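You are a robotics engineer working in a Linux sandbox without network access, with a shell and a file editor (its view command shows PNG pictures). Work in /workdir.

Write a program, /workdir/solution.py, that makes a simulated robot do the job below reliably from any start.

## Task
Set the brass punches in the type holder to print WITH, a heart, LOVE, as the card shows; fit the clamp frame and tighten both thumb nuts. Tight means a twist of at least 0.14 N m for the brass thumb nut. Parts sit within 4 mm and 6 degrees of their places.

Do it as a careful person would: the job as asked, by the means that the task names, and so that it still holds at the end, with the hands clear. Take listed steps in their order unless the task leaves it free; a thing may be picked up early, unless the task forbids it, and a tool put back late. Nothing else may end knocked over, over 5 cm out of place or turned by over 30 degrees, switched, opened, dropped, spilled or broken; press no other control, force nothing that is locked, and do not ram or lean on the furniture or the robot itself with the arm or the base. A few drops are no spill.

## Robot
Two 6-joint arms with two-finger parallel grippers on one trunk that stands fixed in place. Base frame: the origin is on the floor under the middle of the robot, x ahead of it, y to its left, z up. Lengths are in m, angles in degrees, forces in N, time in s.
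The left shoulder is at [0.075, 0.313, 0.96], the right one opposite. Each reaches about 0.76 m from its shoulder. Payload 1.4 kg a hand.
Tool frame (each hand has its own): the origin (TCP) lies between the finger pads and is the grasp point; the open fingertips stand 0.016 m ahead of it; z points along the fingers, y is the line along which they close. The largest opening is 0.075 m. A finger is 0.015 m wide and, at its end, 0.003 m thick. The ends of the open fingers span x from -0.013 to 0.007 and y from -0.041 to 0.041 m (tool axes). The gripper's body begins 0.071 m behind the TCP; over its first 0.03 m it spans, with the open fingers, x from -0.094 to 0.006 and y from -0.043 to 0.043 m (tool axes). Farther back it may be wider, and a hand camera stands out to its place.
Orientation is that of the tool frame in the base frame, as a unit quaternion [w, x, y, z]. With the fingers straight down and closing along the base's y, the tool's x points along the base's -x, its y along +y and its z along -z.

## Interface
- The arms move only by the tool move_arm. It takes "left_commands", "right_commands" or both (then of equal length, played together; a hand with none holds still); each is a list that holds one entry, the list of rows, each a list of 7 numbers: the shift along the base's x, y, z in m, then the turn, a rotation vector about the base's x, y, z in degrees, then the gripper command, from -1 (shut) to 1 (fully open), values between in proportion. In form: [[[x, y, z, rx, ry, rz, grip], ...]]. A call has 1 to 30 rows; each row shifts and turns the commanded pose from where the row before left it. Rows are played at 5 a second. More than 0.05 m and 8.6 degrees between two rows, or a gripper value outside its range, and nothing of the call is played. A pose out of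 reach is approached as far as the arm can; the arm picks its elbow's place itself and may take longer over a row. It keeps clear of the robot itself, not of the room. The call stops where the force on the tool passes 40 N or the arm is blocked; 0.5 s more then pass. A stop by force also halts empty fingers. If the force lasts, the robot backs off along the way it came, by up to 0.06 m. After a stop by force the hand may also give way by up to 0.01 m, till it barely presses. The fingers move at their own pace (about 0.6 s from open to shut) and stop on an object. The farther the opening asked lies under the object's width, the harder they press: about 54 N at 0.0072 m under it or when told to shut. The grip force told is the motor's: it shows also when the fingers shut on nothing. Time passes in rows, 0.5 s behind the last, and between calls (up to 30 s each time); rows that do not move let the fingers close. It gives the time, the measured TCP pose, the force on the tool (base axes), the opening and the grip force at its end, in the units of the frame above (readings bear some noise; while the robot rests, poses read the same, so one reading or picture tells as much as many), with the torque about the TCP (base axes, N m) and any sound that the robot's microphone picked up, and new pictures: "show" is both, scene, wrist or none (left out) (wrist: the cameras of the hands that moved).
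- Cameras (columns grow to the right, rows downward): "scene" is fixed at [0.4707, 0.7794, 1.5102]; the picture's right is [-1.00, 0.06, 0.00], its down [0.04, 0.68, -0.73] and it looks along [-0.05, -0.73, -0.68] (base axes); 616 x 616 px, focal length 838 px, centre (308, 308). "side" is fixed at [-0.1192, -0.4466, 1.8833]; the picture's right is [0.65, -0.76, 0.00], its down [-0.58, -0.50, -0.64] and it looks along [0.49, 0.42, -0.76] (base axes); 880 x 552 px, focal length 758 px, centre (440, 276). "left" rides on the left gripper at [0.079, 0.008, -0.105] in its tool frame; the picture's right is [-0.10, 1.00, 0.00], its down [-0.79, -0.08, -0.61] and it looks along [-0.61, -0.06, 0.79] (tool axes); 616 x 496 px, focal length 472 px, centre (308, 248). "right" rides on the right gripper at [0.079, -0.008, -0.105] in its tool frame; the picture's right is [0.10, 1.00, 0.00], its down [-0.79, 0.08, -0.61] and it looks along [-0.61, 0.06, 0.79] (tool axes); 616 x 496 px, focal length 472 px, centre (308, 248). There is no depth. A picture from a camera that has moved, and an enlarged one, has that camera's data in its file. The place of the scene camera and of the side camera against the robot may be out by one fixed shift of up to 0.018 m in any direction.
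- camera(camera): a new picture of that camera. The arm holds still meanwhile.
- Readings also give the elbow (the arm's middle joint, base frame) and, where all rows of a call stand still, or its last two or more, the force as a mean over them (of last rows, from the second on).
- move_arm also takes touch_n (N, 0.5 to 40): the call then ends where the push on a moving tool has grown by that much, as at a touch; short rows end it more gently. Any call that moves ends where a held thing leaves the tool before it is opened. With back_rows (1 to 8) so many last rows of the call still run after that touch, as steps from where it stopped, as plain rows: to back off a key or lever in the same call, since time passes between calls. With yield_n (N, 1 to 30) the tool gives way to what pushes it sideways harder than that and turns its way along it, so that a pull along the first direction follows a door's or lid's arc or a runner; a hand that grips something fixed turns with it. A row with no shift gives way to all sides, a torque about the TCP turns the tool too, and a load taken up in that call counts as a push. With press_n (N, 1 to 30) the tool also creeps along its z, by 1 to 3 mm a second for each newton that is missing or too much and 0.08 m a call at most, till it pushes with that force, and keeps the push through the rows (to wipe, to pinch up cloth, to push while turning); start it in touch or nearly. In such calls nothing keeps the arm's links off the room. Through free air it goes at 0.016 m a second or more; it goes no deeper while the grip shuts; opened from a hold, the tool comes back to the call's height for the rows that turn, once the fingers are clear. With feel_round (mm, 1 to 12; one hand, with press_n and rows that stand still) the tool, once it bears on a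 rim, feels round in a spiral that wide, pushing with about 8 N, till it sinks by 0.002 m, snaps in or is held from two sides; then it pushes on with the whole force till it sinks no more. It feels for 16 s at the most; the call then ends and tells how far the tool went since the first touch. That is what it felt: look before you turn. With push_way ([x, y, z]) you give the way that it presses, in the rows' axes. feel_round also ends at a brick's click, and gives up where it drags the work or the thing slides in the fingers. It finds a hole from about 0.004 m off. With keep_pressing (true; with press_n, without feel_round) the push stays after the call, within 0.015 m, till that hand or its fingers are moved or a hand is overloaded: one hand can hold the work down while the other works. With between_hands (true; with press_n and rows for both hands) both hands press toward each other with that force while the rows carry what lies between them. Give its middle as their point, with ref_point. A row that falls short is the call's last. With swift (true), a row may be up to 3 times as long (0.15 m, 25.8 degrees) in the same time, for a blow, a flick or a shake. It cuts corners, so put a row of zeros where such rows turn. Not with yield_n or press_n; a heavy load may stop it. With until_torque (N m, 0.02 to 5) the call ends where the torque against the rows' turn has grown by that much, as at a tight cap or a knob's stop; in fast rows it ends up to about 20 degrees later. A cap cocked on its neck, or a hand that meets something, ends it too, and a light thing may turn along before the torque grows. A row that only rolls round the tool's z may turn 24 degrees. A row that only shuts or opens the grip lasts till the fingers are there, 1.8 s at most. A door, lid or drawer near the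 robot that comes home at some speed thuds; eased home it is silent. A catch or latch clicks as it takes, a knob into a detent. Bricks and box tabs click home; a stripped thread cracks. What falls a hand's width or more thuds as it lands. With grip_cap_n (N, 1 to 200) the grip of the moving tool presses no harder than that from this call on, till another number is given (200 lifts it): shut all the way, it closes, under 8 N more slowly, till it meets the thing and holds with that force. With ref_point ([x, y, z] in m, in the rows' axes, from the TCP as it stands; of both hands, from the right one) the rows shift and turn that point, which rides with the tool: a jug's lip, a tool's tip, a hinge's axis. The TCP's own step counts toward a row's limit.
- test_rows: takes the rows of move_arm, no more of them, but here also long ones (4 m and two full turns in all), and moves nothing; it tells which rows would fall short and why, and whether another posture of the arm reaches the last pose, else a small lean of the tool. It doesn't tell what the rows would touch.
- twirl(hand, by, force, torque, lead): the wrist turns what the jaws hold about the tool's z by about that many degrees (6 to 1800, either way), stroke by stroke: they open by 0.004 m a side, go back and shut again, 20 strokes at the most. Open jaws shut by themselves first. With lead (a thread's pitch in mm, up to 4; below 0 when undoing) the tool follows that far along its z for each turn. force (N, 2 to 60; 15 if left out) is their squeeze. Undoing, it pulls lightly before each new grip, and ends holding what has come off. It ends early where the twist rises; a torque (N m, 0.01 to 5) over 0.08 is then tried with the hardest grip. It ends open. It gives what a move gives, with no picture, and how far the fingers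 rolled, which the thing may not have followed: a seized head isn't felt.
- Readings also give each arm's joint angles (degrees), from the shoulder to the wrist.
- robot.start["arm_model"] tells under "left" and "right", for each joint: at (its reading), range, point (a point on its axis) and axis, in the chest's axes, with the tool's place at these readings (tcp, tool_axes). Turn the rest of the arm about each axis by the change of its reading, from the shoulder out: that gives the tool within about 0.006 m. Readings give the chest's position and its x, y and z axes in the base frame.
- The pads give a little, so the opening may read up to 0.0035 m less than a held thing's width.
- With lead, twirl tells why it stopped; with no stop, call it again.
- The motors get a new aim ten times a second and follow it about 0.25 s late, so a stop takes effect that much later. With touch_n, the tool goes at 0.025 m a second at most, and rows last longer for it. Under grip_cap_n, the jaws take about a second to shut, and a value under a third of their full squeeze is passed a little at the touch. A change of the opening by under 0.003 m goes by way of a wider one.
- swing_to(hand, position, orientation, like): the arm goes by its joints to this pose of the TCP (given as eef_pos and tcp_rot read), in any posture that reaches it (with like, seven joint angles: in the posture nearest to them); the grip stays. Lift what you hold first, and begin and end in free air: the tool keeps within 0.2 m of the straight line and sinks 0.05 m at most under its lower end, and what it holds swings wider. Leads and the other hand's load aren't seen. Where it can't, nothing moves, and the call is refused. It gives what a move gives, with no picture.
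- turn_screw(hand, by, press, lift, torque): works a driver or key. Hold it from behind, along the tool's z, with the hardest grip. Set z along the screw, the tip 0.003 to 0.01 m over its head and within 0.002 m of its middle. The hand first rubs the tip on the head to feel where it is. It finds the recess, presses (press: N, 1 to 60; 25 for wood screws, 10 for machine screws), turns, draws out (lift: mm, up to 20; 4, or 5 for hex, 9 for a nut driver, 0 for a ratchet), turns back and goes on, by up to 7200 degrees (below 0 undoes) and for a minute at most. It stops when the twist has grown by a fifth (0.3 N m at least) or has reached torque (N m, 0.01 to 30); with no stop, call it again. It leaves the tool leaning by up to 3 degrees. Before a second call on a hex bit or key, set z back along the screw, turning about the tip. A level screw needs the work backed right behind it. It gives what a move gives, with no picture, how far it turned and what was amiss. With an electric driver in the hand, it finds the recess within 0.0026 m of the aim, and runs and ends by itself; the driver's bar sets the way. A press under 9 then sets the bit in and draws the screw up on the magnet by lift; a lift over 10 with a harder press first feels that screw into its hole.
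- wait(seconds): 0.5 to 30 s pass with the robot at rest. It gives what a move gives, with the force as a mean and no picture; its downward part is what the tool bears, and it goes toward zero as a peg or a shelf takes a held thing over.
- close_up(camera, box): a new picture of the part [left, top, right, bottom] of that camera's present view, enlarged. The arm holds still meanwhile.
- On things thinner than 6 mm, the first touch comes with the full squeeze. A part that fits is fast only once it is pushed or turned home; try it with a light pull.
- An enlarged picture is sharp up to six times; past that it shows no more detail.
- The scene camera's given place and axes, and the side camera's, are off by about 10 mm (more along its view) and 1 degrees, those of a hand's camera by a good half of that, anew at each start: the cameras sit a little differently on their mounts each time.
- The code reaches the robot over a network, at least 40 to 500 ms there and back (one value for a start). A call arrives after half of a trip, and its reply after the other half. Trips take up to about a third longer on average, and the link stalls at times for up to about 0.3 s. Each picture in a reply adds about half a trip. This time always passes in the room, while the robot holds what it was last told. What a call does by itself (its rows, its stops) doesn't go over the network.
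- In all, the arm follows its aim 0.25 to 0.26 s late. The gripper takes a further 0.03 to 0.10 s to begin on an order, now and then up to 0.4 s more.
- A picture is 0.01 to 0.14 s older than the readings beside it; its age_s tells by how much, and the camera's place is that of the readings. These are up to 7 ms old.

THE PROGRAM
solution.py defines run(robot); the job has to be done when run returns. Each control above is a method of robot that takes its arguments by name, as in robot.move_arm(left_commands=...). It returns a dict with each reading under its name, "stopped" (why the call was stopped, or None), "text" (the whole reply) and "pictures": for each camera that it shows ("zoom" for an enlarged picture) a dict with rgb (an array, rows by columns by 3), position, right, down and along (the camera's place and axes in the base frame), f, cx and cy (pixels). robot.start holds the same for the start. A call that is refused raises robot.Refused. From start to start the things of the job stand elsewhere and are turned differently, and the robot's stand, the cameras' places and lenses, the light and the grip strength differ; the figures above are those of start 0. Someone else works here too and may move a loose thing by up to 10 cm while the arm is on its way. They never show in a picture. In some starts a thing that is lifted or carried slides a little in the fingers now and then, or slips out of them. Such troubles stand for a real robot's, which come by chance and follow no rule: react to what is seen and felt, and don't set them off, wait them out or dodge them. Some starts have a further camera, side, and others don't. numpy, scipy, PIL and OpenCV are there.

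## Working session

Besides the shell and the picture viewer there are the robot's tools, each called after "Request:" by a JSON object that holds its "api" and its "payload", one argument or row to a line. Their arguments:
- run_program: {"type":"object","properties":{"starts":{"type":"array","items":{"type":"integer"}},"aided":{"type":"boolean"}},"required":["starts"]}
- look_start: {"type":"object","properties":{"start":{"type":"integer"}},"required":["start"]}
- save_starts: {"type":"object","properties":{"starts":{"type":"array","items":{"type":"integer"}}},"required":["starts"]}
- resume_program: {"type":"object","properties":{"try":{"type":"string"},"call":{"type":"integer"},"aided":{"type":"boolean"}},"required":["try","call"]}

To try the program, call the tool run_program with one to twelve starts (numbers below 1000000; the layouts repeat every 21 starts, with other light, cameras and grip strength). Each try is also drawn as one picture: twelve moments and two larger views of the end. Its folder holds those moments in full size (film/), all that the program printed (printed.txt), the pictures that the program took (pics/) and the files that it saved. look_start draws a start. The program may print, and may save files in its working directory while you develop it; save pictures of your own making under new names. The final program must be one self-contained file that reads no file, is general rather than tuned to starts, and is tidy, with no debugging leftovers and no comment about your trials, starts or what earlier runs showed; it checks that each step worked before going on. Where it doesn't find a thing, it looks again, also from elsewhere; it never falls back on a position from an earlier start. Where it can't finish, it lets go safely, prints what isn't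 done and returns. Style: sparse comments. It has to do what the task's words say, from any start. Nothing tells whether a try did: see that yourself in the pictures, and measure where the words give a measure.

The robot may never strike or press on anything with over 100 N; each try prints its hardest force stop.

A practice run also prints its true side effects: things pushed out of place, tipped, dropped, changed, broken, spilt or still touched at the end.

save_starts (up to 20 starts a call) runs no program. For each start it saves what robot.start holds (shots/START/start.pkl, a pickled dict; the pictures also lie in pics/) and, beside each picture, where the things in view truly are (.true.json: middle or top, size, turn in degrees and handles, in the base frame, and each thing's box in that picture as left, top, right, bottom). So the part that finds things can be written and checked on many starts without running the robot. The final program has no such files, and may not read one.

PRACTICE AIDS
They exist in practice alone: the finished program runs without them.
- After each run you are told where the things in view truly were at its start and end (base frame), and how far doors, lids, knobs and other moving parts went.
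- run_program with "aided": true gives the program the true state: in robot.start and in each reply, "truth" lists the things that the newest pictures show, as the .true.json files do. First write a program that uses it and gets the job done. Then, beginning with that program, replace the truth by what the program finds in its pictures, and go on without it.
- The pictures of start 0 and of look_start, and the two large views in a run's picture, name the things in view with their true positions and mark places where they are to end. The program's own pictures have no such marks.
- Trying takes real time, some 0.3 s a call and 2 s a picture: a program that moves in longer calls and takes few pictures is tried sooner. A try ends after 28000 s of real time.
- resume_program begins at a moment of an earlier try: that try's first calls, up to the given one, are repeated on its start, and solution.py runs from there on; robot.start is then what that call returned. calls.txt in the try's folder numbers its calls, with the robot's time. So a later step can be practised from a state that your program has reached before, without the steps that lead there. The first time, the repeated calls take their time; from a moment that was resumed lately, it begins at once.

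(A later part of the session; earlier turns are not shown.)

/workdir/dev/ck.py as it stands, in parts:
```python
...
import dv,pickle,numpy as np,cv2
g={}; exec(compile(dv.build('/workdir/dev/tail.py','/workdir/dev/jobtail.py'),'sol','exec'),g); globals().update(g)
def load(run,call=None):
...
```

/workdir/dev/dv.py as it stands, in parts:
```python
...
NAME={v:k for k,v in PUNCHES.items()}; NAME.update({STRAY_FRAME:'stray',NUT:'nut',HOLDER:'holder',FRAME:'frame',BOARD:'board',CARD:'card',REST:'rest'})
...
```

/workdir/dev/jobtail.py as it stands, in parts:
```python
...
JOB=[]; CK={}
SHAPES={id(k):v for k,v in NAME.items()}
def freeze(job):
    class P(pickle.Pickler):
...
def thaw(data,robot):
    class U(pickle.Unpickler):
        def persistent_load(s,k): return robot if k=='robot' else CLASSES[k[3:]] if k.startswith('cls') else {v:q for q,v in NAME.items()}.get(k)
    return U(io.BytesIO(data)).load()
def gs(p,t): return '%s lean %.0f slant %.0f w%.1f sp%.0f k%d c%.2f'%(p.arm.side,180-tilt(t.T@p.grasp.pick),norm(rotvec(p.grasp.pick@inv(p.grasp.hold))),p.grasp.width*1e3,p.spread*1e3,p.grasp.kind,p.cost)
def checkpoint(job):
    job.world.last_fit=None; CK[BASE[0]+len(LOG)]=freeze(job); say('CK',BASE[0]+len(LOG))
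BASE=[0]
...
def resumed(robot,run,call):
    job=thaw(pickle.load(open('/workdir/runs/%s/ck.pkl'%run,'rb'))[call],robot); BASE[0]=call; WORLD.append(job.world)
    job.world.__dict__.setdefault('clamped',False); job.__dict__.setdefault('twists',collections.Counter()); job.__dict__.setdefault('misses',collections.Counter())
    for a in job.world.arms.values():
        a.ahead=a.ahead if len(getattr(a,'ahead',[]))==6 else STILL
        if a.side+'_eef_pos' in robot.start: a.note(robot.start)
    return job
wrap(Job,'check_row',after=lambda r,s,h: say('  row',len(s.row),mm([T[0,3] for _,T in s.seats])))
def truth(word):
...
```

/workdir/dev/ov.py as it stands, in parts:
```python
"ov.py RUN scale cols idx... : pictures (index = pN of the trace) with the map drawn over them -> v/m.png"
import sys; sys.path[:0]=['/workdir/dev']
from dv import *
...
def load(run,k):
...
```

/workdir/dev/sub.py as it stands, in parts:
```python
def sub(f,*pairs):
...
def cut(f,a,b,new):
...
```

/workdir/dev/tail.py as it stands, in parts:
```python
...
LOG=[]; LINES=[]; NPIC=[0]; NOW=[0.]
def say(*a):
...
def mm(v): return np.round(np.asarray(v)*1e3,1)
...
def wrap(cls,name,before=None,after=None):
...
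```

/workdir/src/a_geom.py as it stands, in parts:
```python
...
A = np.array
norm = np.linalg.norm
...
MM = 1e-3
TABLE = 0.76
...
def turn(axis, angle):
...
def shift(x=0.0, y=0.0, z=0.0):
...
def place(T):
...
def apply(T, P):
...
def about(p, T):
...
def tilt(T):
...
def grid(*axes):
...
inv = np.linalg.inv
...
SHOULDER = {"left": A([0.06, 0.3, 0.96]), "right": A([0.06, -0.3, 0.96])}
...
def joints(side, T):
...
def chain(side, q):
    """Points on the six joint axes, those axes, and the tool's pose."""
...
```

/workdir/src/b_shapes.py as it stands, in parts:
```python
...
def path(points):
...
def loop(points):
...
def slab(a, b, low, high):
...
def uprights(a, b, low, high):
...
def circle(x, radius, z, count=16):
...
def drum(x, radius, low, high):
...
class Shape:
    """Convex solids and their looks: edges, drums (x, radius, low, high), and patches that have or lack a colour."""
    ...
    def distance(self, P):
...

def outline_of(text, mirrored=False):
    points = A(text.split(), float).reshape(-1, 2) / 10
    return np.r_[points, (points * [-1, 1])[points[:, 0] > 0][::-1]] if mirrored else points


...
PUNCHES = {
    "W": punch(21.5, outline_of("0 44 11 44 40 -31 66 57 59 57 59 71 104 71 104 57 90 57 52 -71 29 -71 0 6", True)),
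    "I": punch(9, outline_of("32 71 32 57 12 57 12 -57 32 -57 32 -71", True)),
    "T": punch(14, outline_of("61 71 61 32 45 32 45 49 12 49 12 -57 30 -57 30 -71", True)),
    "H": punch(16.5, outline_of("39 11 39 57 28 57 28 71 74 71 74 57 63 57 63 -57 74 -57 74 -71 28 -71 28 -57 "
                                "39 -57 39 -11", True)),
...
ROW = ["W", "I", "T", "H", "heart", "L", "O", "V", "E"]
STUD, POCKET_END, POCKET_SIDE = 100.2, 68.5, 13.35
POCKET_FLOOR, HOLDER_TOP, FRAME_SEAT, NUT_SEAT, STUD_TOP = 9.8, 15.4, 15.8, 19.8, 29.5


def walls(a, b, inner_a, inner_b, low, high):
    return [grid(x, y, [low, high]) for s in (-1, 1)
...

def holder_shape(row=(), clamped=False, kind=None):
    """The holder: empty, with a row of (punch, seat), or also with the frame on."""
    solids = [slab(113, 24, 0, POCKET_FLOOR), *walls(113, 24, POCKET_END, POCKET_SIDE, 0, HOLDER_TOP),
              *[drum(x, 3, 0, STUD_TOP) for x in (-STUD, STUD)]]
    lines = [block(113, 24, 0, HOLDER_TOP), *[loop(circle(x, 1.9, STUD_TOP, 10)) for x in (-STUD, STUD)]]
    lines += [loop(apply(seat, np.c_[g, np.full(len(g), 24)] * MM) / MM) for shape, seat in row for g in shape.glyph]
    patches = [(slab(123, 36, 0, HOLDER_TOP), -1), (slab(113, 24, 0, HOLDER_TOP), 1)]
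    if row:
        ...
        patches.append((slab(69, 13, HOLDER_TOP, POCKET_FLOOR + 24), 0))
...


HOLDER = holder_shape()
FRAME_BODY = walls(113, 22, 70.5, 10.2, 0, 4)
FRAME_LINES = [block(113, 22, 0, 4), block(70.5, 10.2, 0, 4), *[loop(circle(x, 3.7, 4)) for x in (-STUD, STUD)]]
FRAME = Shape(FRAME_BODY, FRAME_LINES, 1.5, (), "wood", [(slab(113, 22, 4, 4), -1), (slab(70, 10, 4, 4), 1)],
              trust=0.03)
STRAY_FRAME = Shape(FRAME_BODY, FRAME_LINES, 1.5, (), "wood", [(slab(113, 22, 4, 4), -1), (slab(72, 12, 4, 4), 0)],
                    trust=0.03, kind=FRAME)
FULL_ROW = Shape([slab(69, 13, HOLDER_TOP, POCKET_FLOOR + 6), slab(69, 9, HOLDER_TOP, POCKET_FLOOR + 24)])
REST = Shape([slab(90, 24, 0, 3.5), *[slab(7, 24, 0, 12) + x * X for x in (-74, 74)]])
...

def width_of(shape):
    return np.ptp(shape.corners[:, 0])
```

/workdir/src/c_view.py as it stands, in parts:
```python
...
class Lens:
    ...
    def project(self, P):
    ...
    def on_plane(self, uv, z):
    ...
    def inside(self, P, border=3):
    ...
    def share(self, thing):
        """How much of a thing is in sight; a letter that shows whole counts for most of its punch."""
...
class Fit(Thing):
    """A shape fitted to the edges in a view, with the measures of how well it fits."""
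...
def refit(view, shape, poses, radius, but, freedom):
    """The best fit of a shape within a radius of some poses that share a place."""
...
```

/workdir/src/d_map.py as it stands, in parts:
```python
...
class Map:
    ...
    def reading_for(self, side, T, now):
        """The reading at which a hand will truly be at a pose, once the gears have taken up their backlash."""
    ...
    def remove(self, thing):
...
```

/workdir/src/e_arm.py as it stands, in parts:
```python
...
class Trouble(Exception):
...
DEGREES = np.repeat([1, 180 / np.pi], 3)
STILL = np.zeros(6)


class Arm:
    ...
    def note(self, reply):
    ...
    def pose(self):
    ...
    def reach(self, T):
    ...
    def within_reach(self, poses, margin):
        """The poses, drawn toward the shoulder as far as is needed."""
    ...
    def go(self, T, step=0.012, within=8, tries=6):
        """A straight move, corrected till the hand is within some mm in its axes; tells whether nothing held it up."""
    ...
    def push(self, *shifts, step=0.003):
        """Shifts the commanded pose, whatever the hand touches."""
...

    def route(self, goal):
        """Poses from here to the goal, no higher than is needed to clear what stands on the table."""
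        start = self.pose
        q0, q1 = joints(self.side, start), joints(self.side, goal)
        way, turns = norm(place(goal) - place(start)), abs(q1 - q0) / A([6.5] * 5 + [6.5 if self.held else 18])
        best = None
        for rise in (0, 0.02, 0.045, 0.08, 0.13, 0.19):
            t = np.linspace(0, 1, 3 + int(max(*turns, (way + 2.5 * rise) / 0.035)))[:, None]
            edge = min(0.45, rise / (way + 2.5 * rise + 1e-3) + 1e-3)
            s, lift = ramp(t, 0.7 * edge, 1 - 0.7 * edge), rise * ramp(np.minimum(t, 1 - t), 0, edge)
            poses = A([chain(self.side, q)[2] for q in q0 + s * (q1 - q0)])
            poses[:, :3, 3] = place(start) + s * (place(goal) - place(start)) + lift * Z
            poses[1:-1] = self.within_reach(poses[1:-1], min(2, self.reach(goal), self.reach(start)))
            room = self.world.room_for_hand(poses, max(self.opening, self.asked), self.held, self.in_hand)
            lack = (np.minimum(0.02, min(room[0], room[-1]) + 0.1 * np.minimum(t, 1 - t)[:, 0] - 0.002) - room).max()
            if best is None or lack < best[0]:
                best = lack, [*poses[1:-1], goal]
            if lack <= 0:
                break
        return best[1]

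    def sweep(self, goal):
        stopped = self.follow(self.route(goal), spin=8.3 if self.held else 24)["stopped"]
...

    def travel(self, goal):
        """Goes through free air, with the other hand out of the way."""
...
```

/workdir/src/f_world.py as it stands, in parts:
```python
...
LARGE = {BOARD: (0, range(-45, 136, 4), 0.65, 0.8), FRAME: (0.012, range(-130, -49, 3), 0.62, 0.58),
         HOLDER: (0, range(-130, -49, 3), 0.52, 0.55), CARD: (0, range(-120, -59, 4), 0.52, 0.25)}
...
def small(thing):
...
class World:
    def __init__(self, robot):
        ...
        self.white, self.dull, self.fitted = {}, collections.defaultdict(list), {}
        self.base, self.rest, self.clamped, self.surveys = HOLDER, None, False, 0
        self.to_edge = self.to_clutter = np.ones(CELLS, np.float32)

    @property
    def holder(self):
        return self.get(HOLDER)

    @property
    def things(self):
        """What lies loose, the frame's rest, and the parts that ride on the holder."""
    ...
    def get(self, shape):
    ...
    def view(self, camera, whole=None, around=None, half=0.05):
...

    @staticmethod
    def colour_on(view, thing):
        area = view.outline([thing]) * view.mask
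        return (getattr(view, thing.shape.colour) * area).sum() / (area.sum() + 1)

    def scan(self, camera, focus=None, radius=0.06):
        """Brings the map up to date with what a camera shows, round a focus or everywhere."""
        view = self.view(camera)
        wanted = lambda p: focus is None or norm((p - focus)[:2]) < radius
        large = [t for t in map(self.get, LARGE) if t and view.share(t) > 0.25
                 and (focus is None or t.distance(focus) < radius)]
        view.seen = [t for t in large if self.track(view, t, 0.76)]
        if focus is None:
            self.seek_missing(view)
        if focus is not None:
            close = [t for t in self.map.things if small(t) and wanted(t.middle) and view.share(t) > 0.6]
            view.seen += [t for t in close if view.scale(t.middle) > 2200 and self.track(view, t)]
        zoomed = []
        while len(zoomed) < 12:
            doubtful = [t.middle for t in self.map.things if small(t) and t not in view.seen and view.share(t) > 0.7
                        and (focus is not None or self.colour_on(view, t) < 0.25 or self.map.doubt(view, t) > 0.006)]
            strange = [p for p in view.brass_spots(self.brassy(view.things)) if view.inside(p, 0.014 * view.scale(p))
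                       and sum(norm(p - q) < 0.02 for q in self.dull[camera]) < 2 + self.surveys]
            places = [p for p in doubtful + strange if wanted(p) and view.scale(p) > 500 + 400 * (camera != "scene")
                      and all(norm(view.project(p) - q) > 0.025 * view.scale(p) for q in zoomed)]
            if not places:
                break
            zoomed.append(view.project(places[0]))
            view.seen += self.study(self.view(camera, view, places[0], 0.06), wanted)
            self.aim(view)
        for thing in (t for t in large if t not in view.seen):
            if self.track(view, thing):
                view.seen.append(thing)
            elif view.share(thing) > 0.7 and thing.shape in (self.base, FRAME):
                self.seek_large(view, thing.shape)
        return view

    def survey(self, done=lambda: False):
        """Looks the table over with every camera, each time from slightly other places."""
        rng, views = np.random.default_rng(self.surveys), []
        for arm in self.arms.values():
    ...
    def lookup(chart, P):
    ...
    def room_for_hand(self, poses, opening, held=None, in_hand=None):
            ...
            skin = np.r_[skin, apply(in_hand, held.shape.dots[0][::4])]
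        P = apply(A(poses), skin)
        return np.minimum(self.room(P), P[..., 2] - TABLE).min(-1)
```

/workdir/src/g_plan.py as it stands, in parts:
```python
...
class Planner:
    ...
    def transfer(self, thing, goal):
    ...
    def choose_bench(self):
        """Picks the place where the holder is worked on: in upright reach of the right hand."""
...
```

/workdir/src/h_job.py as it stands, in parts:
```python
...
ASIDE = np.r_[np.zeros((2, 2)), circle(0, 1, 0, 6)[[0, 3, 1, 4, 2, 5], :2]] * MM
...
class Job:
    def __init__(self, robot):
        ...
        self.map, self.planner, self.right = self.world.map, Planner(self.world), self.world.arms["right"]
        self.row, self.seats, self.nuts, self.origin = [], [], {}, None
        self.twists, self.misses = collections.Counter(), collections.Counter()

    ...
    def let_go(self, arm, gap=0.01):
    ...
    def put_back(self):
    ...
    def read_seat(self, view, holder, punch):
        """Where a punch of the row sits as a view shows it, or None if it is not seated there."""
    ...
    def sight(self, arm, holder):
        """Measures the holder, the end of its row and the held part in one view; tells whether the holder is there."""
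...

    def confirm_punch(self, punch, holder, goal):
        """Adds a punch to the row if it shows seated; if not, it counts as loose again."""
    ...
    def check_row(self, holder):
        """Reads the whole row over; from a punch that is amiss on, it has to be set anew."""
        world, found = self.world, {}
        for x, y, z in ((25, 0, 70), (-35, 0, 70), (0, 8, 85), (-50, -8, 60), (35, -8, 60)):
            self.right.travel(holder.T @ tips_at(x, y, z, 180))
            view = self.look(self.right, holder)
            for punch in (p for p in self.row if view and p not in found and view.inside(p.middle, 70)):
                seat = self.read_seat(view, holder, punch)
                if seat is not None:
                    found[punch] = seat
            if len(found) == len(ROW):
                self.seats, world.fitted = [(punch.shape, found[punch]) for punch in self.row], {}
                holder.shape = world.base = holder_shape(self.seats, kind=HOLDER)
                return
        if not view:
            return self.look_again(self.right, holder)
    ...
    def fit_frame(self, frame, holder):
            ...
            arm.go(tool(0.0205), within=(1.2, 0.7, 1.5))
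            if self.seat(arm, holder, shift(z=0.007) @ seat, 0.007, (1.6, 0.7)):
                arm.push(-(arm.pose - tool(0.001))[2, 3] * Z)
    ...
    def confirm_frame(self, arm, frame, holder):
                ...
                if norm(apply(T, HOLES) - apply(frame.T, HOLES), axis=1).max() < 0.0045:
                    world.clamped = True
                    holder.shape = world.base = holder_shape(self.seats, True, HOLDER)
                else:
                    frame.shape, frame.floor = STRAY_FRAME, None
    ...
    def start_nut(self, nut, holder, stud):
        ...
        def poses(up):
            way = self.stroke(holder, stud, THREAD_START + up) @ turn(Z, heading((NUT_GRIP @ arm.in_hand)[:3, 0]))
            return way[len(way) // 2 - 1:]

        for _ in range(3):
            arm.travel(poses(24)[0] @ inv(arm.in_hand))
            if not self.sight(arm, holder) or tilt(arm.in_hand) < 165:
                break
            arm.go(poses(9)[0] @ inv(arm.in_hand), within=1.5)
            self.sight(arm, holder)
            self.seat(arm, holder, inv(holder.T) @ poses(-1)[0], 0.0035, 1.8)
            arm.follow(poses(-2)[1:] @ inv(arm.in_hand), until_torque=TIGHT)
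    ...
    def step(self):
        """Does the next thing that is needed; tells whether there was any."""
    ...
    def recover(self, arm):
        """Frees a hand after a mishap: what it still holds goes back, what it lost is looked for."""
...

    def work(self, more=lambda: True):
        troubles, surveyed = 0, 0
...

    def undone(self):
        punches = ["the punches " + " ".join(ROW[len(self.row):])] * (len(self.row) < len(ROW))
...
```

```bash
cd /workdir && ./bk.sh pre034 && cat dev/sub.py && cat > /tmp/e1.py <<'E'
import sys; sys.path[:0]=['/workdir/dev']
from sub import sub,cut
B,H,E,F='src/b_shapes.py','src/h_job.py','src/e_arm.py','src/f_world.py'
sub(B,('''def holder_shape(row=(), clamped=False, kind=None):
    """The holder: empty, with a row of (punch, seat), or also with the frame on."""''','''def holder_shape(row=(), clamped=False, kind=None):
    """The holder: empty, with a row of letters, or also with the frame on."""'''),
('''    lines += [loop(apply(seat, np.c_[g, np.full(len(g), 24)] * MM) / MM) for shape, seat in row for g in shape.glyph]
''','''    lines += [loop(np.c_[g, np.full(len(g), 24)] + [x / MM, 0, POCKET_FLOOR])
              for name, x in zip(row, PACKED) for g in PUNCHES[name].glyph]
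'''),
('''HOLDER = holder_shape()
''','''HOLDER = holder_shape()
SET_HOLDER, CLAMPED_HOLDER = holder_shape(ROW, False, HOLDER), holder_shape(ROW, True, HOLDER)
POST = Shape([drum(0, 3, 0, STUD_TOP), *[grid([-25, 12.8], [-b, b], [0, z]) for b, z in ((24, HOLDER_TOP), (22, NUT_SEAT))]],
             [*[path([(-25, -b, z), (12.8, -b, z), (12.8, b, z), (-25, b, z)])
                for b, z in ((24, 0), (24, HOLDER_TOP), (22, NUT_SEAT))], uprights(12.8, 24, 0, HOLDER_TOP)[2:],
              loop(circle(0, 1.9, STUD_TOP, 10)), loop(circle(0, 3.7, NUT_SEAT))],
             1.0, [(0, 3, NUT_SEAT, STUD_TOP - 1.4)], "steel", [(slab(5, 5, 0, STUD_TOP), 0)], rough=0.15, trust=0.1)
'''),
('''POCKET_FLOOR, HOLDER_TOP, FRAME_SEAT, NUT_SEAT, STUD_TOP = 9.8, 15.4, 15.8, 19.8, 29.5
''','''POCKET_FLOOR, HOLDER_TOP, FRAME_SEAT, NUT_SEAT, STUD_TOP = 9.8, 15.4, 15.8, 19.8, 29.5
WIDTHS = A([width_of(PUNCHES[name]) for name in ROW])
PACKED = POCKET_END * MM - WIDTHS.cumsum() + WIDTHS / 2
'''),
('''

def width_of(shape):
    return np.ptp(shape.corners[:, 0])
''',''),
('''def outline_of(text''','''def width_of(shape):
    return np.ptp(shape.corners[:, 0])


def outline_of(text'''))
E
python /tmp/e1.py && cat > dev/post2.py <<'E'
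import sys; sys.path[:0]=['/workdir/dev']
from ov import *
import re
rng=np.random.default_rng(0); bad=0
cases=[('032_start29',118,-1),('032_start29',122,-1)]+[('032_start31',k,1) for k in (122,123,124,125)]
for f in sorted(glob.glob('/workdir/runs/03[12]_start*/trace.txt')):
    run=f.split('/')[-2]; L=open(f).read().split('\n')
    for i,l in enumerate(L):
        m=re.match(r"\s*(\d+) p(\d+).*follow \{\} None.*in holder \[\s*([-\d.]+)",l)
        if m and 'follow {}' in L[i-1]: cases+=[(run,int(m[2])-k,np.sign(float(m[3]))) for k in (1,0)]
for run,q,sg in cases:
    v=load(run,q); h=[t for t in v.things if t.shape is HOLDER][0]; T0=h.T@shift(sg*STUD*MM)@turn(Z,0 if sg>0 else 180); out=[]
    for k in range(4):
        T=T0@shift(*(rng.uniform(-2.5,2.5,2)*MM*(k>0)))
        fit=refit(v,POST,[T],.005,h,A([.004,.004,.0002,.002,.002,.01])); d=place(inv(h.T)@fit.T)*1e3; out.append((d[0]-sg*STUD,d[1],fit.support))
    out=A(out)
    if np.ptp(out[:,:2],axis=0).max()>.7 or out[:,2].min()<.5 or q in(118,122): print(run[4:],q,sg,' | '.join('%5.1f %4.1f %.2f'%tuple(o) for o in out))
print(len(cases))
E
python dev/post2.py
```

```text
def sub(f,*pairs):
    f='/workdir/'+f; s=open(f).read()
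    for a,b in pairs:
        assert a in s,(f,a); s=s.replace(a,b)
    open(f,'w').write(s)
def cut(f,a,b,new):
    f='/workdir/'+f; s=open(f).read(); i=s.index(a); j=s.index(b,i) if b else len(s); open(f,'w').write(s[:i]+new+s[j:])
start29 118 -1   1.0 -0.6 0.81 |   1.1 -0.6 0.81 |   1.1 -0.6 0.81 |   1.1 -0.6 0.81
start29 122 -1   1.4 -0.6 0.81 |   1.5 -0.6 0.80 |   1.5 -0.6 0.80 |   1.5 -0.6 0.80
start31 122 1   2.9  0.2 0.55 |   2.9 -0.4 0.52 |   2.9 -0.4 0.52 |   2.9 -0.4 0.52
start31 124 1   4.0 -0.2 0.49 |   4.0  0.4 0.54 |   4.0 -0.2 0.49 |   3.1  0.4 0.53
start23 119 1.0   0.0 -0.0 0.48 |   0.0 -0.0 0.48 |   0.0 -0.0 0.48 |   0.0 -0.0 0.48
start23 120 1.0  -0.1 -0.1 0.58 |   3.1 -6.5 0.34 |   3.1 -6.5 0.34 |  -0.1 -0.1 0.58
start23 122 -1.0  -0.8  0.1 0.77 |  -0.8  0.1 0.77 |  -0.8  0.1 0.77 |  -0.8  0.1 0.77
start25 118 -1.0  -0.4  0.1 0.66 |  -0.5  0.1 0.66 |  -0.5  0.1 0.66 |  -0.5  0.1 0.66
start27 189 -1.0  -0.6 -0.1 0.65 |  -0.6 -0.1 0.65 |  -0.6 -0.1 0.65 |  -0.6  0.7 0.61
start27 190 -1.0  -0.8 -0.1 0.80 |  -2.4  0.5 0.55 |  -0.8 -0.1 0.80 |  -0.8  2.6 0.58
start30 195 1.0   1.0  0.0 0.92 |   1.0  0.0 0.91 |   1.0  0.0 0.92 |   1.0 -0.7 0.52
start30 197 -1.0  -0.3  0.3 0.71 |  -1.0  0.3 0.78 |  -1.0  0.3 0.78 |  -1.0 -0.4 0.51
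start30 198 -1.0  -0.8  0.1 0.82 |  -1.1  0.1 0.81 |  -1.1  0.1 0.81 |  -1.2 -0.5 0.48
start21 117 1.0  -0.1  0.2 0.71 |  -0.1  0.2 0.72 |   0.2  0.2 0.64 |  -0.1 -0.7 0.59
start21 118 1.0  -0.1  0.1 0.76 |  -0.1 -0.8 0.63 |  -0.1 -0.8 0.63 |  -0.1  0.1 0.76
start24 144 1.0   0.1  0.0 0.66 |   3.9  0.0 0.40 |   1.1  0.0 0.53 |   3.9  0.0 0.41
start24 148 -1.0  -0.5  0.0 0.45 |  -5.3  0.0 0.39 |  -1.6 -0.0 0.59 |  -1.6 -0.6 0.38
start26 159 -1.0  -0.4  0.2 0.49 |   0.1 -0.4 0.57 |   0.2 -0.4 0.53 |  -0.4  0.2 0.49
start26 160 -1.0  -0.5  0.1 0.47 |  -0.5  0.1 0.47 |  -0.4 -0.6 0.56 |  -0.5  0.1 0.47
start28 124 -1.0  -2.1 -0.3 0.74 |  -2.2 -3.5 0.70 |  -2.2 -3.5 0.70 |  -1.1 -0.3 0.66
start29 116 1.0   0.4  0.0 0.50 |   1.7 -2.9 0.53 |   2.9 -2.9 0.44 |   0.5  3.1 0.45
start31 203 1.0   2.8  0.4 0.55 |   3.8 -0.2 0.52 |   3.8 -0.2 0.52 |   3.8 -0.2 0.52
start31 204 1.0   2.8 -0.3 0.54 |   2.8 -0.3 0.54 |   2.8  0.2 0.58 |   3.8 -0.3 0.55
start31 206 -1.0  -1.5 -0.1 0.73 |  -1.4 -0.1 0.73 |  -0.4  0.0 0.66 |  -1.4 -0.1 0.73
start32 115 1.0   0.0 -0.0 0.63 |  -0.0 -0.0 0.63 |   0.0 -0.0 0.63 |  -0.7  0.0 0.56
start32 116 1.0   0.1 -0.0 0.64 |   1.0 -0.0 0.46 |   1.0 -0.0 0.46 |  -0.8  0.8 0.51
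start32 118 -1.0  -1.7 -0.1 0.84 |  -1.7 -0.1 0.85 |  -1.6 -0.1 0.85 |  -1.7 -0.1 0.84
start34 125 1.0   0.1 -0.0 0.54 |   0.1 -0.6 0.46 |   0.1 -0.1 0.60 |   0.1 -0.0 0.55
start34 126 1.0   0.3 -0.1 0.56 |   0.4 -0.7 0.49 |   0.6 -0.7 0.46 |   0.4 -0.7 0.49
start38 117 1.0   0.4  0.0 0.87 |   0.4  0.0 0.87 |   0.4  0.0 0.87 |   0.4 -0.7 0.56
start38 119 -1.0  -0.6  0.4 0.80 |  -0.6  0.4 0.81 |   7.4  0.3 0.61 |  -0.6  0.4 0.82
64
```

```bash
cd /workdir && cat > dev/post3.py <<'E'
import sys; sys.path[:0]=['/workdir/dev']
from ov import *
import re
rng=np.random.default_rng(0)
cases=[('032_start29',118,-1),('032_start29',122,-1)]+[('032_start31',k,1) for k in (122,123)]
for f in sorted(glob.glob('/workdir/runs/03[12]_start*/trace.txt')):
    run=f.split('/')[-2]; L=open(f).read().split('\n')
    for i,l in enumerate(L):
        m=re.match(r"\s*(\d+) p(\d+).*follow \{\} None.*in holder \[\s*([-\d.]+)",l)
        if m and 'follow {}' in L[i-1]: cases+=[(run,int(m[2]),np.sign(float(m[3])))]
for run,q,sg in cases:
    v=load(run,q); h=[t for t in v.things if t.shape is HOLDER][0]; T0=h.T@shift(sg*STUD*MM)@turn(Z,0 if sg>0 else 180); out=[]
    p=max((Fit(v,POST,T0@shift(a*MM,b*MM),.0012,h,freedom=A([.004,.004,.0002,.002,.002,.01])) for a,b in ((0,0),(2,0),(-2,0),(3.5,0))),key=lambda f:f.length); dp=place(inv(h.T)@p.T)*1e3
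    T=h.T; h.shape=CLAMPED_HOLDER
    fit=refit(v,h.shape,[about(h.middle,turn(Z,k*2))@T for k in (0,1,-1,2,-2)],.01,h,A([.05,.05,.002,.012,.012,.2]))
    c=apply(fit.T,A([sg*STUD,0,25])*MM); c=v.on_plane(v.project(c),TABLE+.025); d=apply(inv(T),c)*1e3
    print(run[9:],q,'%+d post %4.1f %4.1f (%.2f)  comp-post %4.1f %4.1f sup %.2f share %.2f'%(sg,dp[0]-sg*STUD,dp[1],p.support,*(d-dp)[:2],fit.support,v.share(h)))
E
python dev/post3.py
```

```text
29 118 -1 post  1.1 -0.5 (0.80)  comp-post -0.2  0.1 sup 0.73 share 0.23
29 122 -1 post  1.5 -0.5 (0.79)  comp-post -0.2  0.1 sup 0.73 share 0.24
31 122 +1 post  3.7  0.2 (0.59)  comp-post -2.5 -0.4 sup 0.67 share 0.83
31 123 +1 post  3.5 -0.2 (0.53)  comp-post -1.2  0.5 sup 0.68 share 0.76
23 120 +1 post -0.1 -0.1 (0.58)  comp-post -0.6  0.1 sup 0.80 share 0.48
23 123 -1 post -0.9  0.0 (0.79)  comp-post -0.3  0.1 sup 0.79 share 0.37
25 116 +1 post  1.0 -0.0 (0.66)  comp-post -0.9  0.1 sup 0.80 share 0.42
25 119 -1 post -0.7  0.0 (0.55)  comp-post -0.1  0.1 sup 0.76 share 0.40
27 176 +1 post  0.2  0.0 (0.68)  comp-post -0.6  0.4 sup 0.84 share 0.50
27 190 -1 post -0.8 -0.1 (0.79)  comp-post -1.2  0.4 sup 0.86 share 0.31
30 195 +1 post  1.0  0.0 (0.92)  comp-post -0.1  0.1 sup 0.88 share 0.46
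30 198 -1 post -0.7  0.1 (0.81)  comp-post  0.6 -0.0 sup 0.90 share 0.32
33 113 +1 post  0.4 -0.2 (0.76)  comp-post -0.6  0.3 sup 0.83 share 0.47
33 116 -1 post -0.7  0.1 (0.87)  comp-post -0.1  0.1 sup 0.83 share 0.37
37 148 +1 post -0.0 -0.1 (0.53)  comp-post -0.1  0.1 sup 0.78 share 0.53
37 151 -1 post -0.3 -0.0 (0.83)  comp-post -0.8  0.0 sup 0.80 share 0.27
21 118 +1 post -0.1  0.1 (0.76)  comp-post -0.1  0.0 sup 0.80 share 0.51
21 121 -1 post -2.2  0.2 (0.74)  comp-post  0.6 -0.1 sup 0.74 share 0.39
24 145 +1 post  0.3 -0.1 (0.64)  comp-post -0.8  0.2 sup 0.71 share 0.52
24 148 -1 post -1.6 -0.0 (0.59)  comp-post -2.3 -0.2 sup 0.61 share 0.36
26 157 +1 post  0.5 -0.0 (0.68)  comp-post -0.6  0.1 sup 0.80 share 0.44
26 160 -1 post -0.5  0.1 (0.47)  comp-post -0.1 -0.6 sup 0.79 share 0.38
28 121 +1 post  0.1 -0.0 (0.93)  comp-post -0.1  0.2 sup 0.87 share 0.47
28 124 -1 post -2.1  0.1 (0.72)  comp-post  1.2 -0.5 sup 0.80 share 0.33
29 116 +1 post  1.7  0.1 (0.65)  comp-post -1.0  0.0 sup 0.77 share 0.69
31 204 +1 post  3.7  0.2 (0.59)  comp-post -2.2 -0.1 sup 0.72 share 0.76
31 207 -1 post -1.6 -0.0 (0.78)  comp-post -0.8  0.0 sup 0.73 share 0.26
32 116 +1 post  0.1 -0.0 (0.64)  comp-post -0.1  0.1 sup 0.80 share 0.75
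32 119 -1 post -1.9 -0.0 (0.87)  comp-post  1.1  0.0 sup 0.79 share 0.32
34 126 +1 post  0.3 -0.1 (0.56)  comp-post -0.4  0.1 sup 0.66 share 0.70
34 129 -1 post -0.7  0.2 (0.73)  comp-post -0.8 -0.0 sup 0.70 share 0.26
38 117 +1 post  0.4  0.0 (0.87)  comp-post -0.2  0.2 sup 0.92 share 0.54
38 120 -1 post -0.9 -0.2 (0.74)  comp-post  0.2  0.5 sup 0.85 share 0.38
```

```bash
cd /workdir && cat > /tmp/e2.py <<'E'
import sys; sys.path[:0]=['/workdir/dev']
from sub import sub,cut
B,H,E,F='src/b_shapes.py','src/h_job.py','src/e_arm.py','src/f_world.py'
cut(B,'POST = Shape(','FRAME_BODY =','')
sub(F,('''        large = [t for t in map(self.get, LARGE) if t and view.share(t) > 0.25
                 and (focus is None or t.distance(focus) < radius)]''',
'''        large = [t for t in map(self.get, LARGE) if t and (focus is None or t.distance(focus) < radius)
                 and view.share(t) > (0.12 if focus is not None and norm(t.middle - focus) < 0.01 else 0.25)]'''),
('''        self.base, self.rest, self.clamped, self.surveys = HOLDER, None, False, 0
''','''        self.base, self.rest, self.surveys = HOLDER, None, 0
'''),
('''    @property
    def things(self):''','''    @property
    def clamped(self):
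        return self.base is CLAMPED_HOLDER

    @property
    def things(self):'''))
cut(E,'    def route(self, goal):','    def sweep(','''    def route(self, goal):
        """Poses from here to the goal, just clear of what stands on the table; a load is kept from the table's edge."""
        start, world = self.pose, self.world
        q0, q1 = joints(self.side, start), joints(self.side, goal)
        way, turns = norm(place(goal) - place(start)), abs(q1 - q0) / A([6.5] * 5 + [6.5 if self.held else 18])
        t = np.linspace(0, 1, 3 + int(max(*turns, way / (0.02 if self.held else 0.035))))
        inner = np.minimum(t, 1 - t)
        poses = A([chain(self.side, q)[2] for q in q0 + np.outer(t, q1 - q0)])
        poses[:, :3, 3] = place(start) + np.outer(t, place(goal) - place(start))
        if self.held and small(self.held):
            poses[:, 0, 3] += np.clip(0.1 - world.lookup(world.to_edge, place(poses)), 0, 0.5 * way * inner)
        levels = self.within_reach((pose(np.outer(RISES, Z))[:, None] @ poses).reshape(-1, 4, 4),
                                   min(2, self.reach(goal), self.reach(start))).reshape(len(RISES), len(t), 4, 4)
        room = world.room_for_hand(levels, max(self.opening, self.asked), self.held, self.in_hand)
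        margin = np.minimum(0.011 if self.held else 0.02, room[0, [0, -1]].min() + 0.1 * inner - 0.002)
        lack = np.maximum.accumulate(np.maximum(margin - room, 0)[::-1])[::-1]
        steps_off = np.maximum(abs(np.arange(len(t))[:, None] - np.arange(len(t))) - 1, 0)
        height = (lack.argmin(0) - steps_off).max(1)
        return [*levels[height, np.arange(len(t))][int(height[0] == 0):len(t) - (height[-1] == 0)], goal]

''')
sub(E,('''STILL = np.zeros(6)
''','''STILL = np.zeros(6)
RISES = A([0, 7, 14, 22, 32, 45, 60, 80, 105, 135, 170]) * MM
'''))
sub(F,('''        P = apply(A(poses), skin)
''','''        P = apply(poses, skin)
'''))
cut(H,'    @staticmethod\n    def seat(','    def confirm_punch','''    @staticmethod
    def seat(arm, holder, goal, rim, tries):
        """Lowers the held part past a rim onto a pose in the holder; if it lands on the rim, it is tried beside."""
        height = lambda: (inv(holder.T) @ arm.pose @ arm.in_hand - goal)[2, 3]
        for aside in tries:
            arm.go(holder.T @ shift(*aside, rim + 0.002) @ goal @ inv(arm.in_hand), 0.005, (0.6, 0.45, 1.3))
            for _ in range(2):
                arm.push(-(height() + 0.0005) * Z)
                if height() < 0.0015 or arm.force[2] > 6:
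                    break
            if height() < 0.45 * rim:
                return True
        return False

    def set_punch(self, punch, holder):
        arm, fitted, width = self.right, self.world.fitted, width_of(punch.shape)
        flip = turn(Z, 0 if arm.in_hand[0, 0] > 0 else 180)
        at = lambda x, up=0.0: shift(x, 0, POCKET_FLOOR * MM + up) @ flip

        def tool(back, up):
            end = fitted[self.row[-1]][0, 3] - width_of(self.row[-1].shape) / 2 if self.row else POCKET_END * MM
            return holder.T @ at(end - width / 2 - back, up) @ inv(arm.in_hand)

        arm.travel(tool(0.005, 0.034))
        for _ in range(2):
            if not self.sight(arm, holder) or arm.reach(tool(0, 0)) < -2 or tilt(tool(0, 0)) < 160:
                break
            arm.go(tool(0.005, 0.028), within=1.5)
            arm.go(tool(0.004, 0.009), within=2)
            self.sight(arm, holder)
            goal = at(self.close_row(arm, holder) - 0.0014 if self.row else PACKED[0] - 0.003)
            if self.seat(arm, holder, goal, 0.0056, ASIDE[:, ::-1] * (0.4, 1)):
                self.let_go(arm, 0.008)
                return self.confirm_punch(punch, holder, goal)
            arm.go(tool(0.005, 0.034))
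        self.put_back()

    def close_row(self, arm, holder):
        """Shoves the row together with the held punch; gives the place at which that then stands."""
        along = lambda: (inv(holder.T) @ arm.pose @ arm.in_hand)[0, 3]
        arm.push((np.clip(PACKED[len(self.row)] - along(), 0.002, 0.012) + 0.008) * holder.T[:3, 0], step=0.002)
        for punch, x in zip(self.row, PACKED):
            self.world.fitted[punch][0, 3] = x
        return along()

''')
sub(H,('''        self.row, self.seats, self.nuts, self.origin = [], [], {}, None
''','''        self.row, self.nuts, self.origin = [], {}, None
'''),
('''        world, found = self.world, {}
''','''        world, found = self.world, set()
'''),
('''            for punch in (p for p in self.row if view and p not in found and view.inside(p.middle, 70)):
                seat = self.read_seat(view, holder, punch)
                if seat is not None:
                    found[punch] = seat
            if len(found) == len(ROW):
                self.seats, world.fitted = [(punch.shape, found[punch]) for punch in self.row], {}
                holder.shape = world.base = holder_shape(self.seats, kind=HOLDER)
                return
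''','''            found |= {punch for punch in self.row if view and punch not in found and view.inside(punch.middle, 70)
                      and self.read_seat(view, holder, punch) is not None}
            if len(found) == len(ROW):
                holder.shape = world.base = SET_HOLDER
                return world.fitted.clear()
'''),
('0.007, (1.6, 0.7)):','0.007, ASIDE * (1.6, 0.7)):'),
('''                    world.clamped = True
                    holder.shape = world.base = holder_shape(self.seats, True, HOLDER)
''','''                    holder.shape = world.base = CLAMPED_HOLDER
'''),
('''            return way[len(way) // 2 - 1:]

        for _ in range(3):
            arm.travel(poses(24)[0] @ inv(arm.in_hand))
            if not self.sight(arm, holder) or tilt(arm.in_hand) < 165:
                break
''','''            return way[int(skip * len(way)):]

        for skip, spread in ((0.45, 1.8), (0.25, 3.0), (0.6, 2.4)):
            arm.travel(poses(24)[0] @ inv(arm.in_hand))
            if not self.sight(arm, holder) or tilt(arm.in_hand) < 165:
                continue
'''),
('0.0035, 1.8)','0.0035, ASIDE * spread)'))
cut(H,'    def work(self','    def undone','''    def work(self):
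        troubles, surveyed, steps = 0, 0, collections.Counter()
        while True:
            stage = len(self.row), self.world.base, len(self.nuts)
            steps[stage] += 1
            if steps[stage] > (90 if len(self.nuts) == 2 else 36):
                raise Trouble("too many tries came to nothing")
            try:
                for arm in self.world.arms.values():
                    if arm.held:
                        self.recover(arm)
                if surveyed < troubles:
                    surveyed = troubles
                    self.world.survey()
                if not self.step():
                    return
            except Slipped:
                pass
            except (Trouble, self.robot.Refused):
                troubles += 1
                if troubles > 4:
                    raise

''')
J='dev/jobtail.py'
sub(J,("wrap(Job,'check_row',after=lambda r,s,h: say('  row',len(s.row),mm([T[0,3] for _,T in s.seats])))","wrap(Job,'check_row',after=lambda r,s,h: say('  row',len(s.row),h.shape is SET_HOLDER))"),
("job.world.__dict__.setdefault('clamped',False); ",""),
("def checkpoint(job):\n","LIMIT=[3000]\nclass Enough(Exception): pass\ndef checkpoint(job):\n    if NOW[0]>LIMIT[0]: raise Enough()\n"),
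("SHAPES={id(k):v for k,v in NAME.items()}","ALL={**NAME,SET_HOLDER:'setholder',CLAMPED_HOLDER:'clamped'}; SHAPES={id(k):v for k,v in ALL.items()}"),
("{v:q for q,v in NAME.items()}","{v:q for q,v in ALL.items()}"))
open('/workdir/dev/jobtail.py','a').write('''
def truerow():
    T=next((r[2]['truth'] for r in LOG[::-1] if r[2].get('truth')),[]); h=[t for t in T if 'holder' in t['name']]
    if not h: return ''
    a=np.radians(h[0]['yaw']); u=A([np.cos(a),np.sin(a),0])*-np.sign(np.sin(a)); c=A(h[0]['centre'])
    x=sorted([(A(t['centre'])-c)@u for t in T if 'punch' in t['name'] and abs((A(t['centre'])-c)@u)<.07 and abs(np.cross(A(t['centre'])-c,u)[2])<.01],reverse=True)[:9]
    return '%s %s'%(mm(A(x)-PACKED[:len(x)]).round(),h[0]['centre'][:2])
wrap(Job,'close_row',before=lambda s,a,h: setattr(s,'_tr',truerow()),after=lambda r,s,a,h: say('  SHOVE %.1f'%((r-PACKED[len(s.row)])*1e3),s._tr,'->',truerow()))
''')
E
python /tmp/e2.py && grep -n "self.seats\|world.clamped =\|more" src/*.py; cat > dev/route.py <<'E'
import sys; sys.path[:0]=['/workdir/dev']
from ck import *
import re,time,glob
# held travels of the old runs against the new route
for run in sys.argv[1:]:
    LOG_,st=pickle.load(open('/workdir/runs/%s/log.pkl'%run,'rb')); C=pickle.load(open('/workdir/runs/%s/ck.pkl'%run,'rb')); keys=sorted(C); old=[];new=[]; cpu=0
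    for c,c2 in list(zip(keys,keys[1:]))[:22]:
        job=thaw(C[c],None); w=job.world
        for k in range(c,c2-1):
            n,a,r=LOG_[k]; side=[h for h in SHOULDER if h+'_commands' in a]
            if n!='move_arm' or not side: continue
            h=side[0]; R=A(a[h+'_commands'][0]); p=LOG_[k-1][2]
            if len(R)>6 and len(R)<30 and R[0,6]==-1 and norm(R[:,:2].sum(0))>.1 and h+'_eef_pos' in p:
                arm=w.arms[h]; arm.note(p); T0=arm.pose; th=min((t for t in w.map.things),key=lambda t: norm(t.middle-place(T0)))
                if not small(th): continue
                w.map.remove(th); arm.held=th; arm.in_hand=inv(T0)@shift(z=.025)@th.T; arm.asked=0
                P0=place(T0)+np.cumsum(R[:,:3],0); arm.note(r); goal=arm.pose; arm.note(p)
                t=time.time(); P1=place(A(arm.route(goal))); cpu=max(cpu,time.time()-t); arm.held=None
                for P,o in((P0,old),(P1,new)):
                    hgt=P[:,2]-place(T0)[2]+.025+th.T[2,3]-TABLE; d=w.lookup(w.to_edge,P); o.append((hgt.mean(),hgt.max(),d.mean(),(.35*np.exp(-d/(.9*hgt))).mean(),len(P)/1e3))
    print(run,len(old),'old',mm(np.mean(old,0)),'new',mm(np.mean(new,0)),'cpu %.2f'%cpu)
E
python dev/route.py 031_start23 031_start25 031_start27 031_start30 032_start21 032_start29 032_start31 032_start38
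```

```text
031_start23 15 old [61.1 71.5 95.9 78.  17.1] new [ 39.4  48.3 111.3  27.9  16.7] cpu 0.14
031_start25 17 old [53.3 61.9 78.4 95.5 16.1] new [36.6 44.7 95.1 35.5 16.5] cpu 0.14
031_start27 14 old [ 50.7  59.5 128.8  48.2  14.6] new [ 36.9  45.5 135.   20.7  13.9] cpu 0.20
031_start30 13 old [54.1 62.8 97.9 71.2 14.2] new [ 37.6  45.4 112.   25.9  14.3] cpu 0.12
032_start21 14 old [51.6 60.6 68.2 95.3 15.1] new [37.4 45.4 84.6 41.4 15.4] cpu 0.14
032_start29 16 old [5.2900e+01 6.2100e+01 1.1740e+02 2.0681e+10 1.5600e+01] new [3.5700e+01 4.4800e+01 1.2370e+02 4.5128e+14 1.4600e+01] cpu 0.15
032_start31 18 old [ 56.   65.9 124.2  52.4  15.4] new [ 36.5  46.  130.2  20.3  15.9] cpu 0.12
032_start38 15 old [ 61.5  73.8  70.8 115.5  13.5] new [39.1 48.9 88.1 42.8 15.1] cpu 0.14
```

```bash
cd /workdir && grep -n "CHAOS\|SLIPPED\|SURVEY" runs/032_start1026/trace.txt | head -6 | cut -c1-140; python - <<'E'
import pickle
LOG,st=pickle.load(open('/workdir/runs/032_start1026/log.pkl','rb'))
for k in (0,100,len(LOG)-3):
    print(k,[(t['name'],t['centre'],t['yaw'],t['tilt']) for t in LOG[k][2].get('truth',[]) if any(w in t['name'] for w in ('holder','frame'))])
E
awk '$1>=70 && $1<=130' runs/032_start1026/trace.txt | grep "holder\|frame\|stray\|CK" | cut -c1-160 | head -30
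```

```text
3: 10 p4      15 SURVEY
57: 70 p37     95 CHAOS drop holder [ 415.3 -175.9  923.6] yaw -90.0 tilt 0.6
60: 72 p37     98 SLIPPED/RECOVER right holder op 0.00
65: 75 p38    101 SURVEY
83:107 p56    146 SURVEY
104:139 p74    194 SURVEY
0 [('type holder', [0.53, -0.122, 0.775], -90.0, 0), ('clamp frame', [0.43, -0.122, 0.774], -90.0, 0), ('frame rest', [0.43, -0.122, 0.766], -90.0, 0)]
100 [('type holder', [0.401, -0.18, 0.783], -98.0, 15), ('clamp frame', [0.455, -0.129, 0.774], -88.0, 0), ('frame rest', [0.431, -0.122, 0.766], -90.0, 0)]
667 [('type holder', [0.401, -0.18, 0.783], -98.0, 15), ('clamp frame', [0.455, -0.129, 0.774], -88.0, 0), ('frame rest', [0.431, -0.122, 0.766], -90.0, 0)]
 70 p37     95 CHAOS drop holder [ 415.3 -175.9  923.6] yaw -90.0 tilt 0.6
 72 p37     98 SLIPPED/RECOVER right holder op 0.00
 75 p38    101   miss r frame
 75 p38    101 CK 75
 83 p43    107   miss s frame
 85 p44    113   miss l frame
 93 p48    126   miss l frame
 98 p51    133   miss r frame
104 p54    143   miss r frame
107 p56    146   miss r frame
115 p61    153   miss s frame
117 p62    160   miss l frame
119 p63    164   miss l frame
125 p66    173   miss l frame
```

```bash
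cd /workdir && cat > dev/route2.py <<'E'
import sys; sys.path[:0]=['/workdir/dev']
from ck import *
import re,time,glob
for f in sorted(glob.glob('/workdir/runs/03[12]_start*/trace.txt')):
    run=f.split('/')[-2]; L=open(f).read().split('\n'); C=pickle.load(open('/workdir/runs/%s/ck.pkl'%run,'rb')); out=''
    for what in ('holder','frame'):
        i=next((i for i,l in enumerate(L) if ' TAKE '+what in l),None)
        if i is None: continue
        c=int([l for l in L[:i] if ' CK ' in l][-1].split()[-1]); job=thaw(C[c],None); w=job.world; P=job.planner
        if what=='holder':
            if not P.bench: P.choose_bench()
            th=w.holder; goal=P.bench.T; up=.035
        else: th=w.get(FRAME); goal=w.holder.T@shift(z=.0198); up=.036
        plan=P.transfer(th,goal); arm=plan.arm; T0=shift(z=.024)@th.T@plan.grasp.pick
        arm.read=w.map.reading_for(arm.side,T0,T0); w.map.remove(th); arm.held=th; arm.in_hand=inv(plan.grasp.hold); arm.asked=0; arm.opening=plan.grasp.width
        R=A(arm.route(shift(z=up)@goal@plan.grasp.hold))@arm.in_hand
        out+=' %s n%d max %3.0f mean %3.0f dist %.0f'%(what,len(R),(R[:,2,3].max()-TABLE)*1e3,(R[:,2,3].mean()-TABLE)*1e3,1e3*norm(place(R[0])-place(R[-1])))
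    print(run,out,flush=True)
E
python dev/route2.py; python dev/ov.py 032_start1026 0.8 3 38n 43n 44n 48n 51n 54n
```

```text
031_start23  holder n14 max 135 mean  73 dist 240 frame n11 max  56 mean  47 dist 173
031_start25  holder n14 max 162 mean  94 dist 241 frame n10 max  56 mean  49 dist 159
031_start27  holder n12 max 161 mean  94 dist 172 frame n5 max  56 mean  52 dist 61
031_start30  holder n12 max  41 mean  35 dist 185 frame n10 max  56 mean  47 dist 150
031_start33  holder n13 max 131 mean  75 dist 214 frame n9 max  56 mean  49 dist 130
031_start37  holder n13 max 137 mean  83 dist 219 frame n9 max  56 mean  47 dist 109
032_start1022  holder n11 max  35 mean  32 dist 152
032_start1023  holder n15 max  49 mean  37 dist 245
032_start1026  holder n14 max 163 mean  98 dist 191
032_start21  holder n15 max 167 mean  93 dist 267 frame n11 max  56 mean  47 dist 171
032_start24  holder n14 max 135 mean  81 dist 231 frame n10 max  56 mean  47 dist 155
032_start26  holder n15 max 138 mean  86 dist 256 frame n11 max  56 mean  47 dist 179
032_start28  holder n13 max  86 mean  53 dist 186 frame n9 max  56 mean  49 dist 127
032_start29  holder n10 max  35 mean  32 dist 150 frame n5 max  56 mean  52 dist 54
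032_start31  holder n11 max  35 mean  32 dist 146 frame n6 max  56 mean  48 dist 69
032_start32  holder n13 max 162 mean  99 dist 231 frame n9 max  56 mean  47 dist 135
032_start34  holder n12 max  72 mean  50 dist 169 frame n6 max  56 mean  47 dist 73
032_start38  holder n13 max 165 mean 101 dist 217 frame n8 max  56 mean  47 dist 119
```

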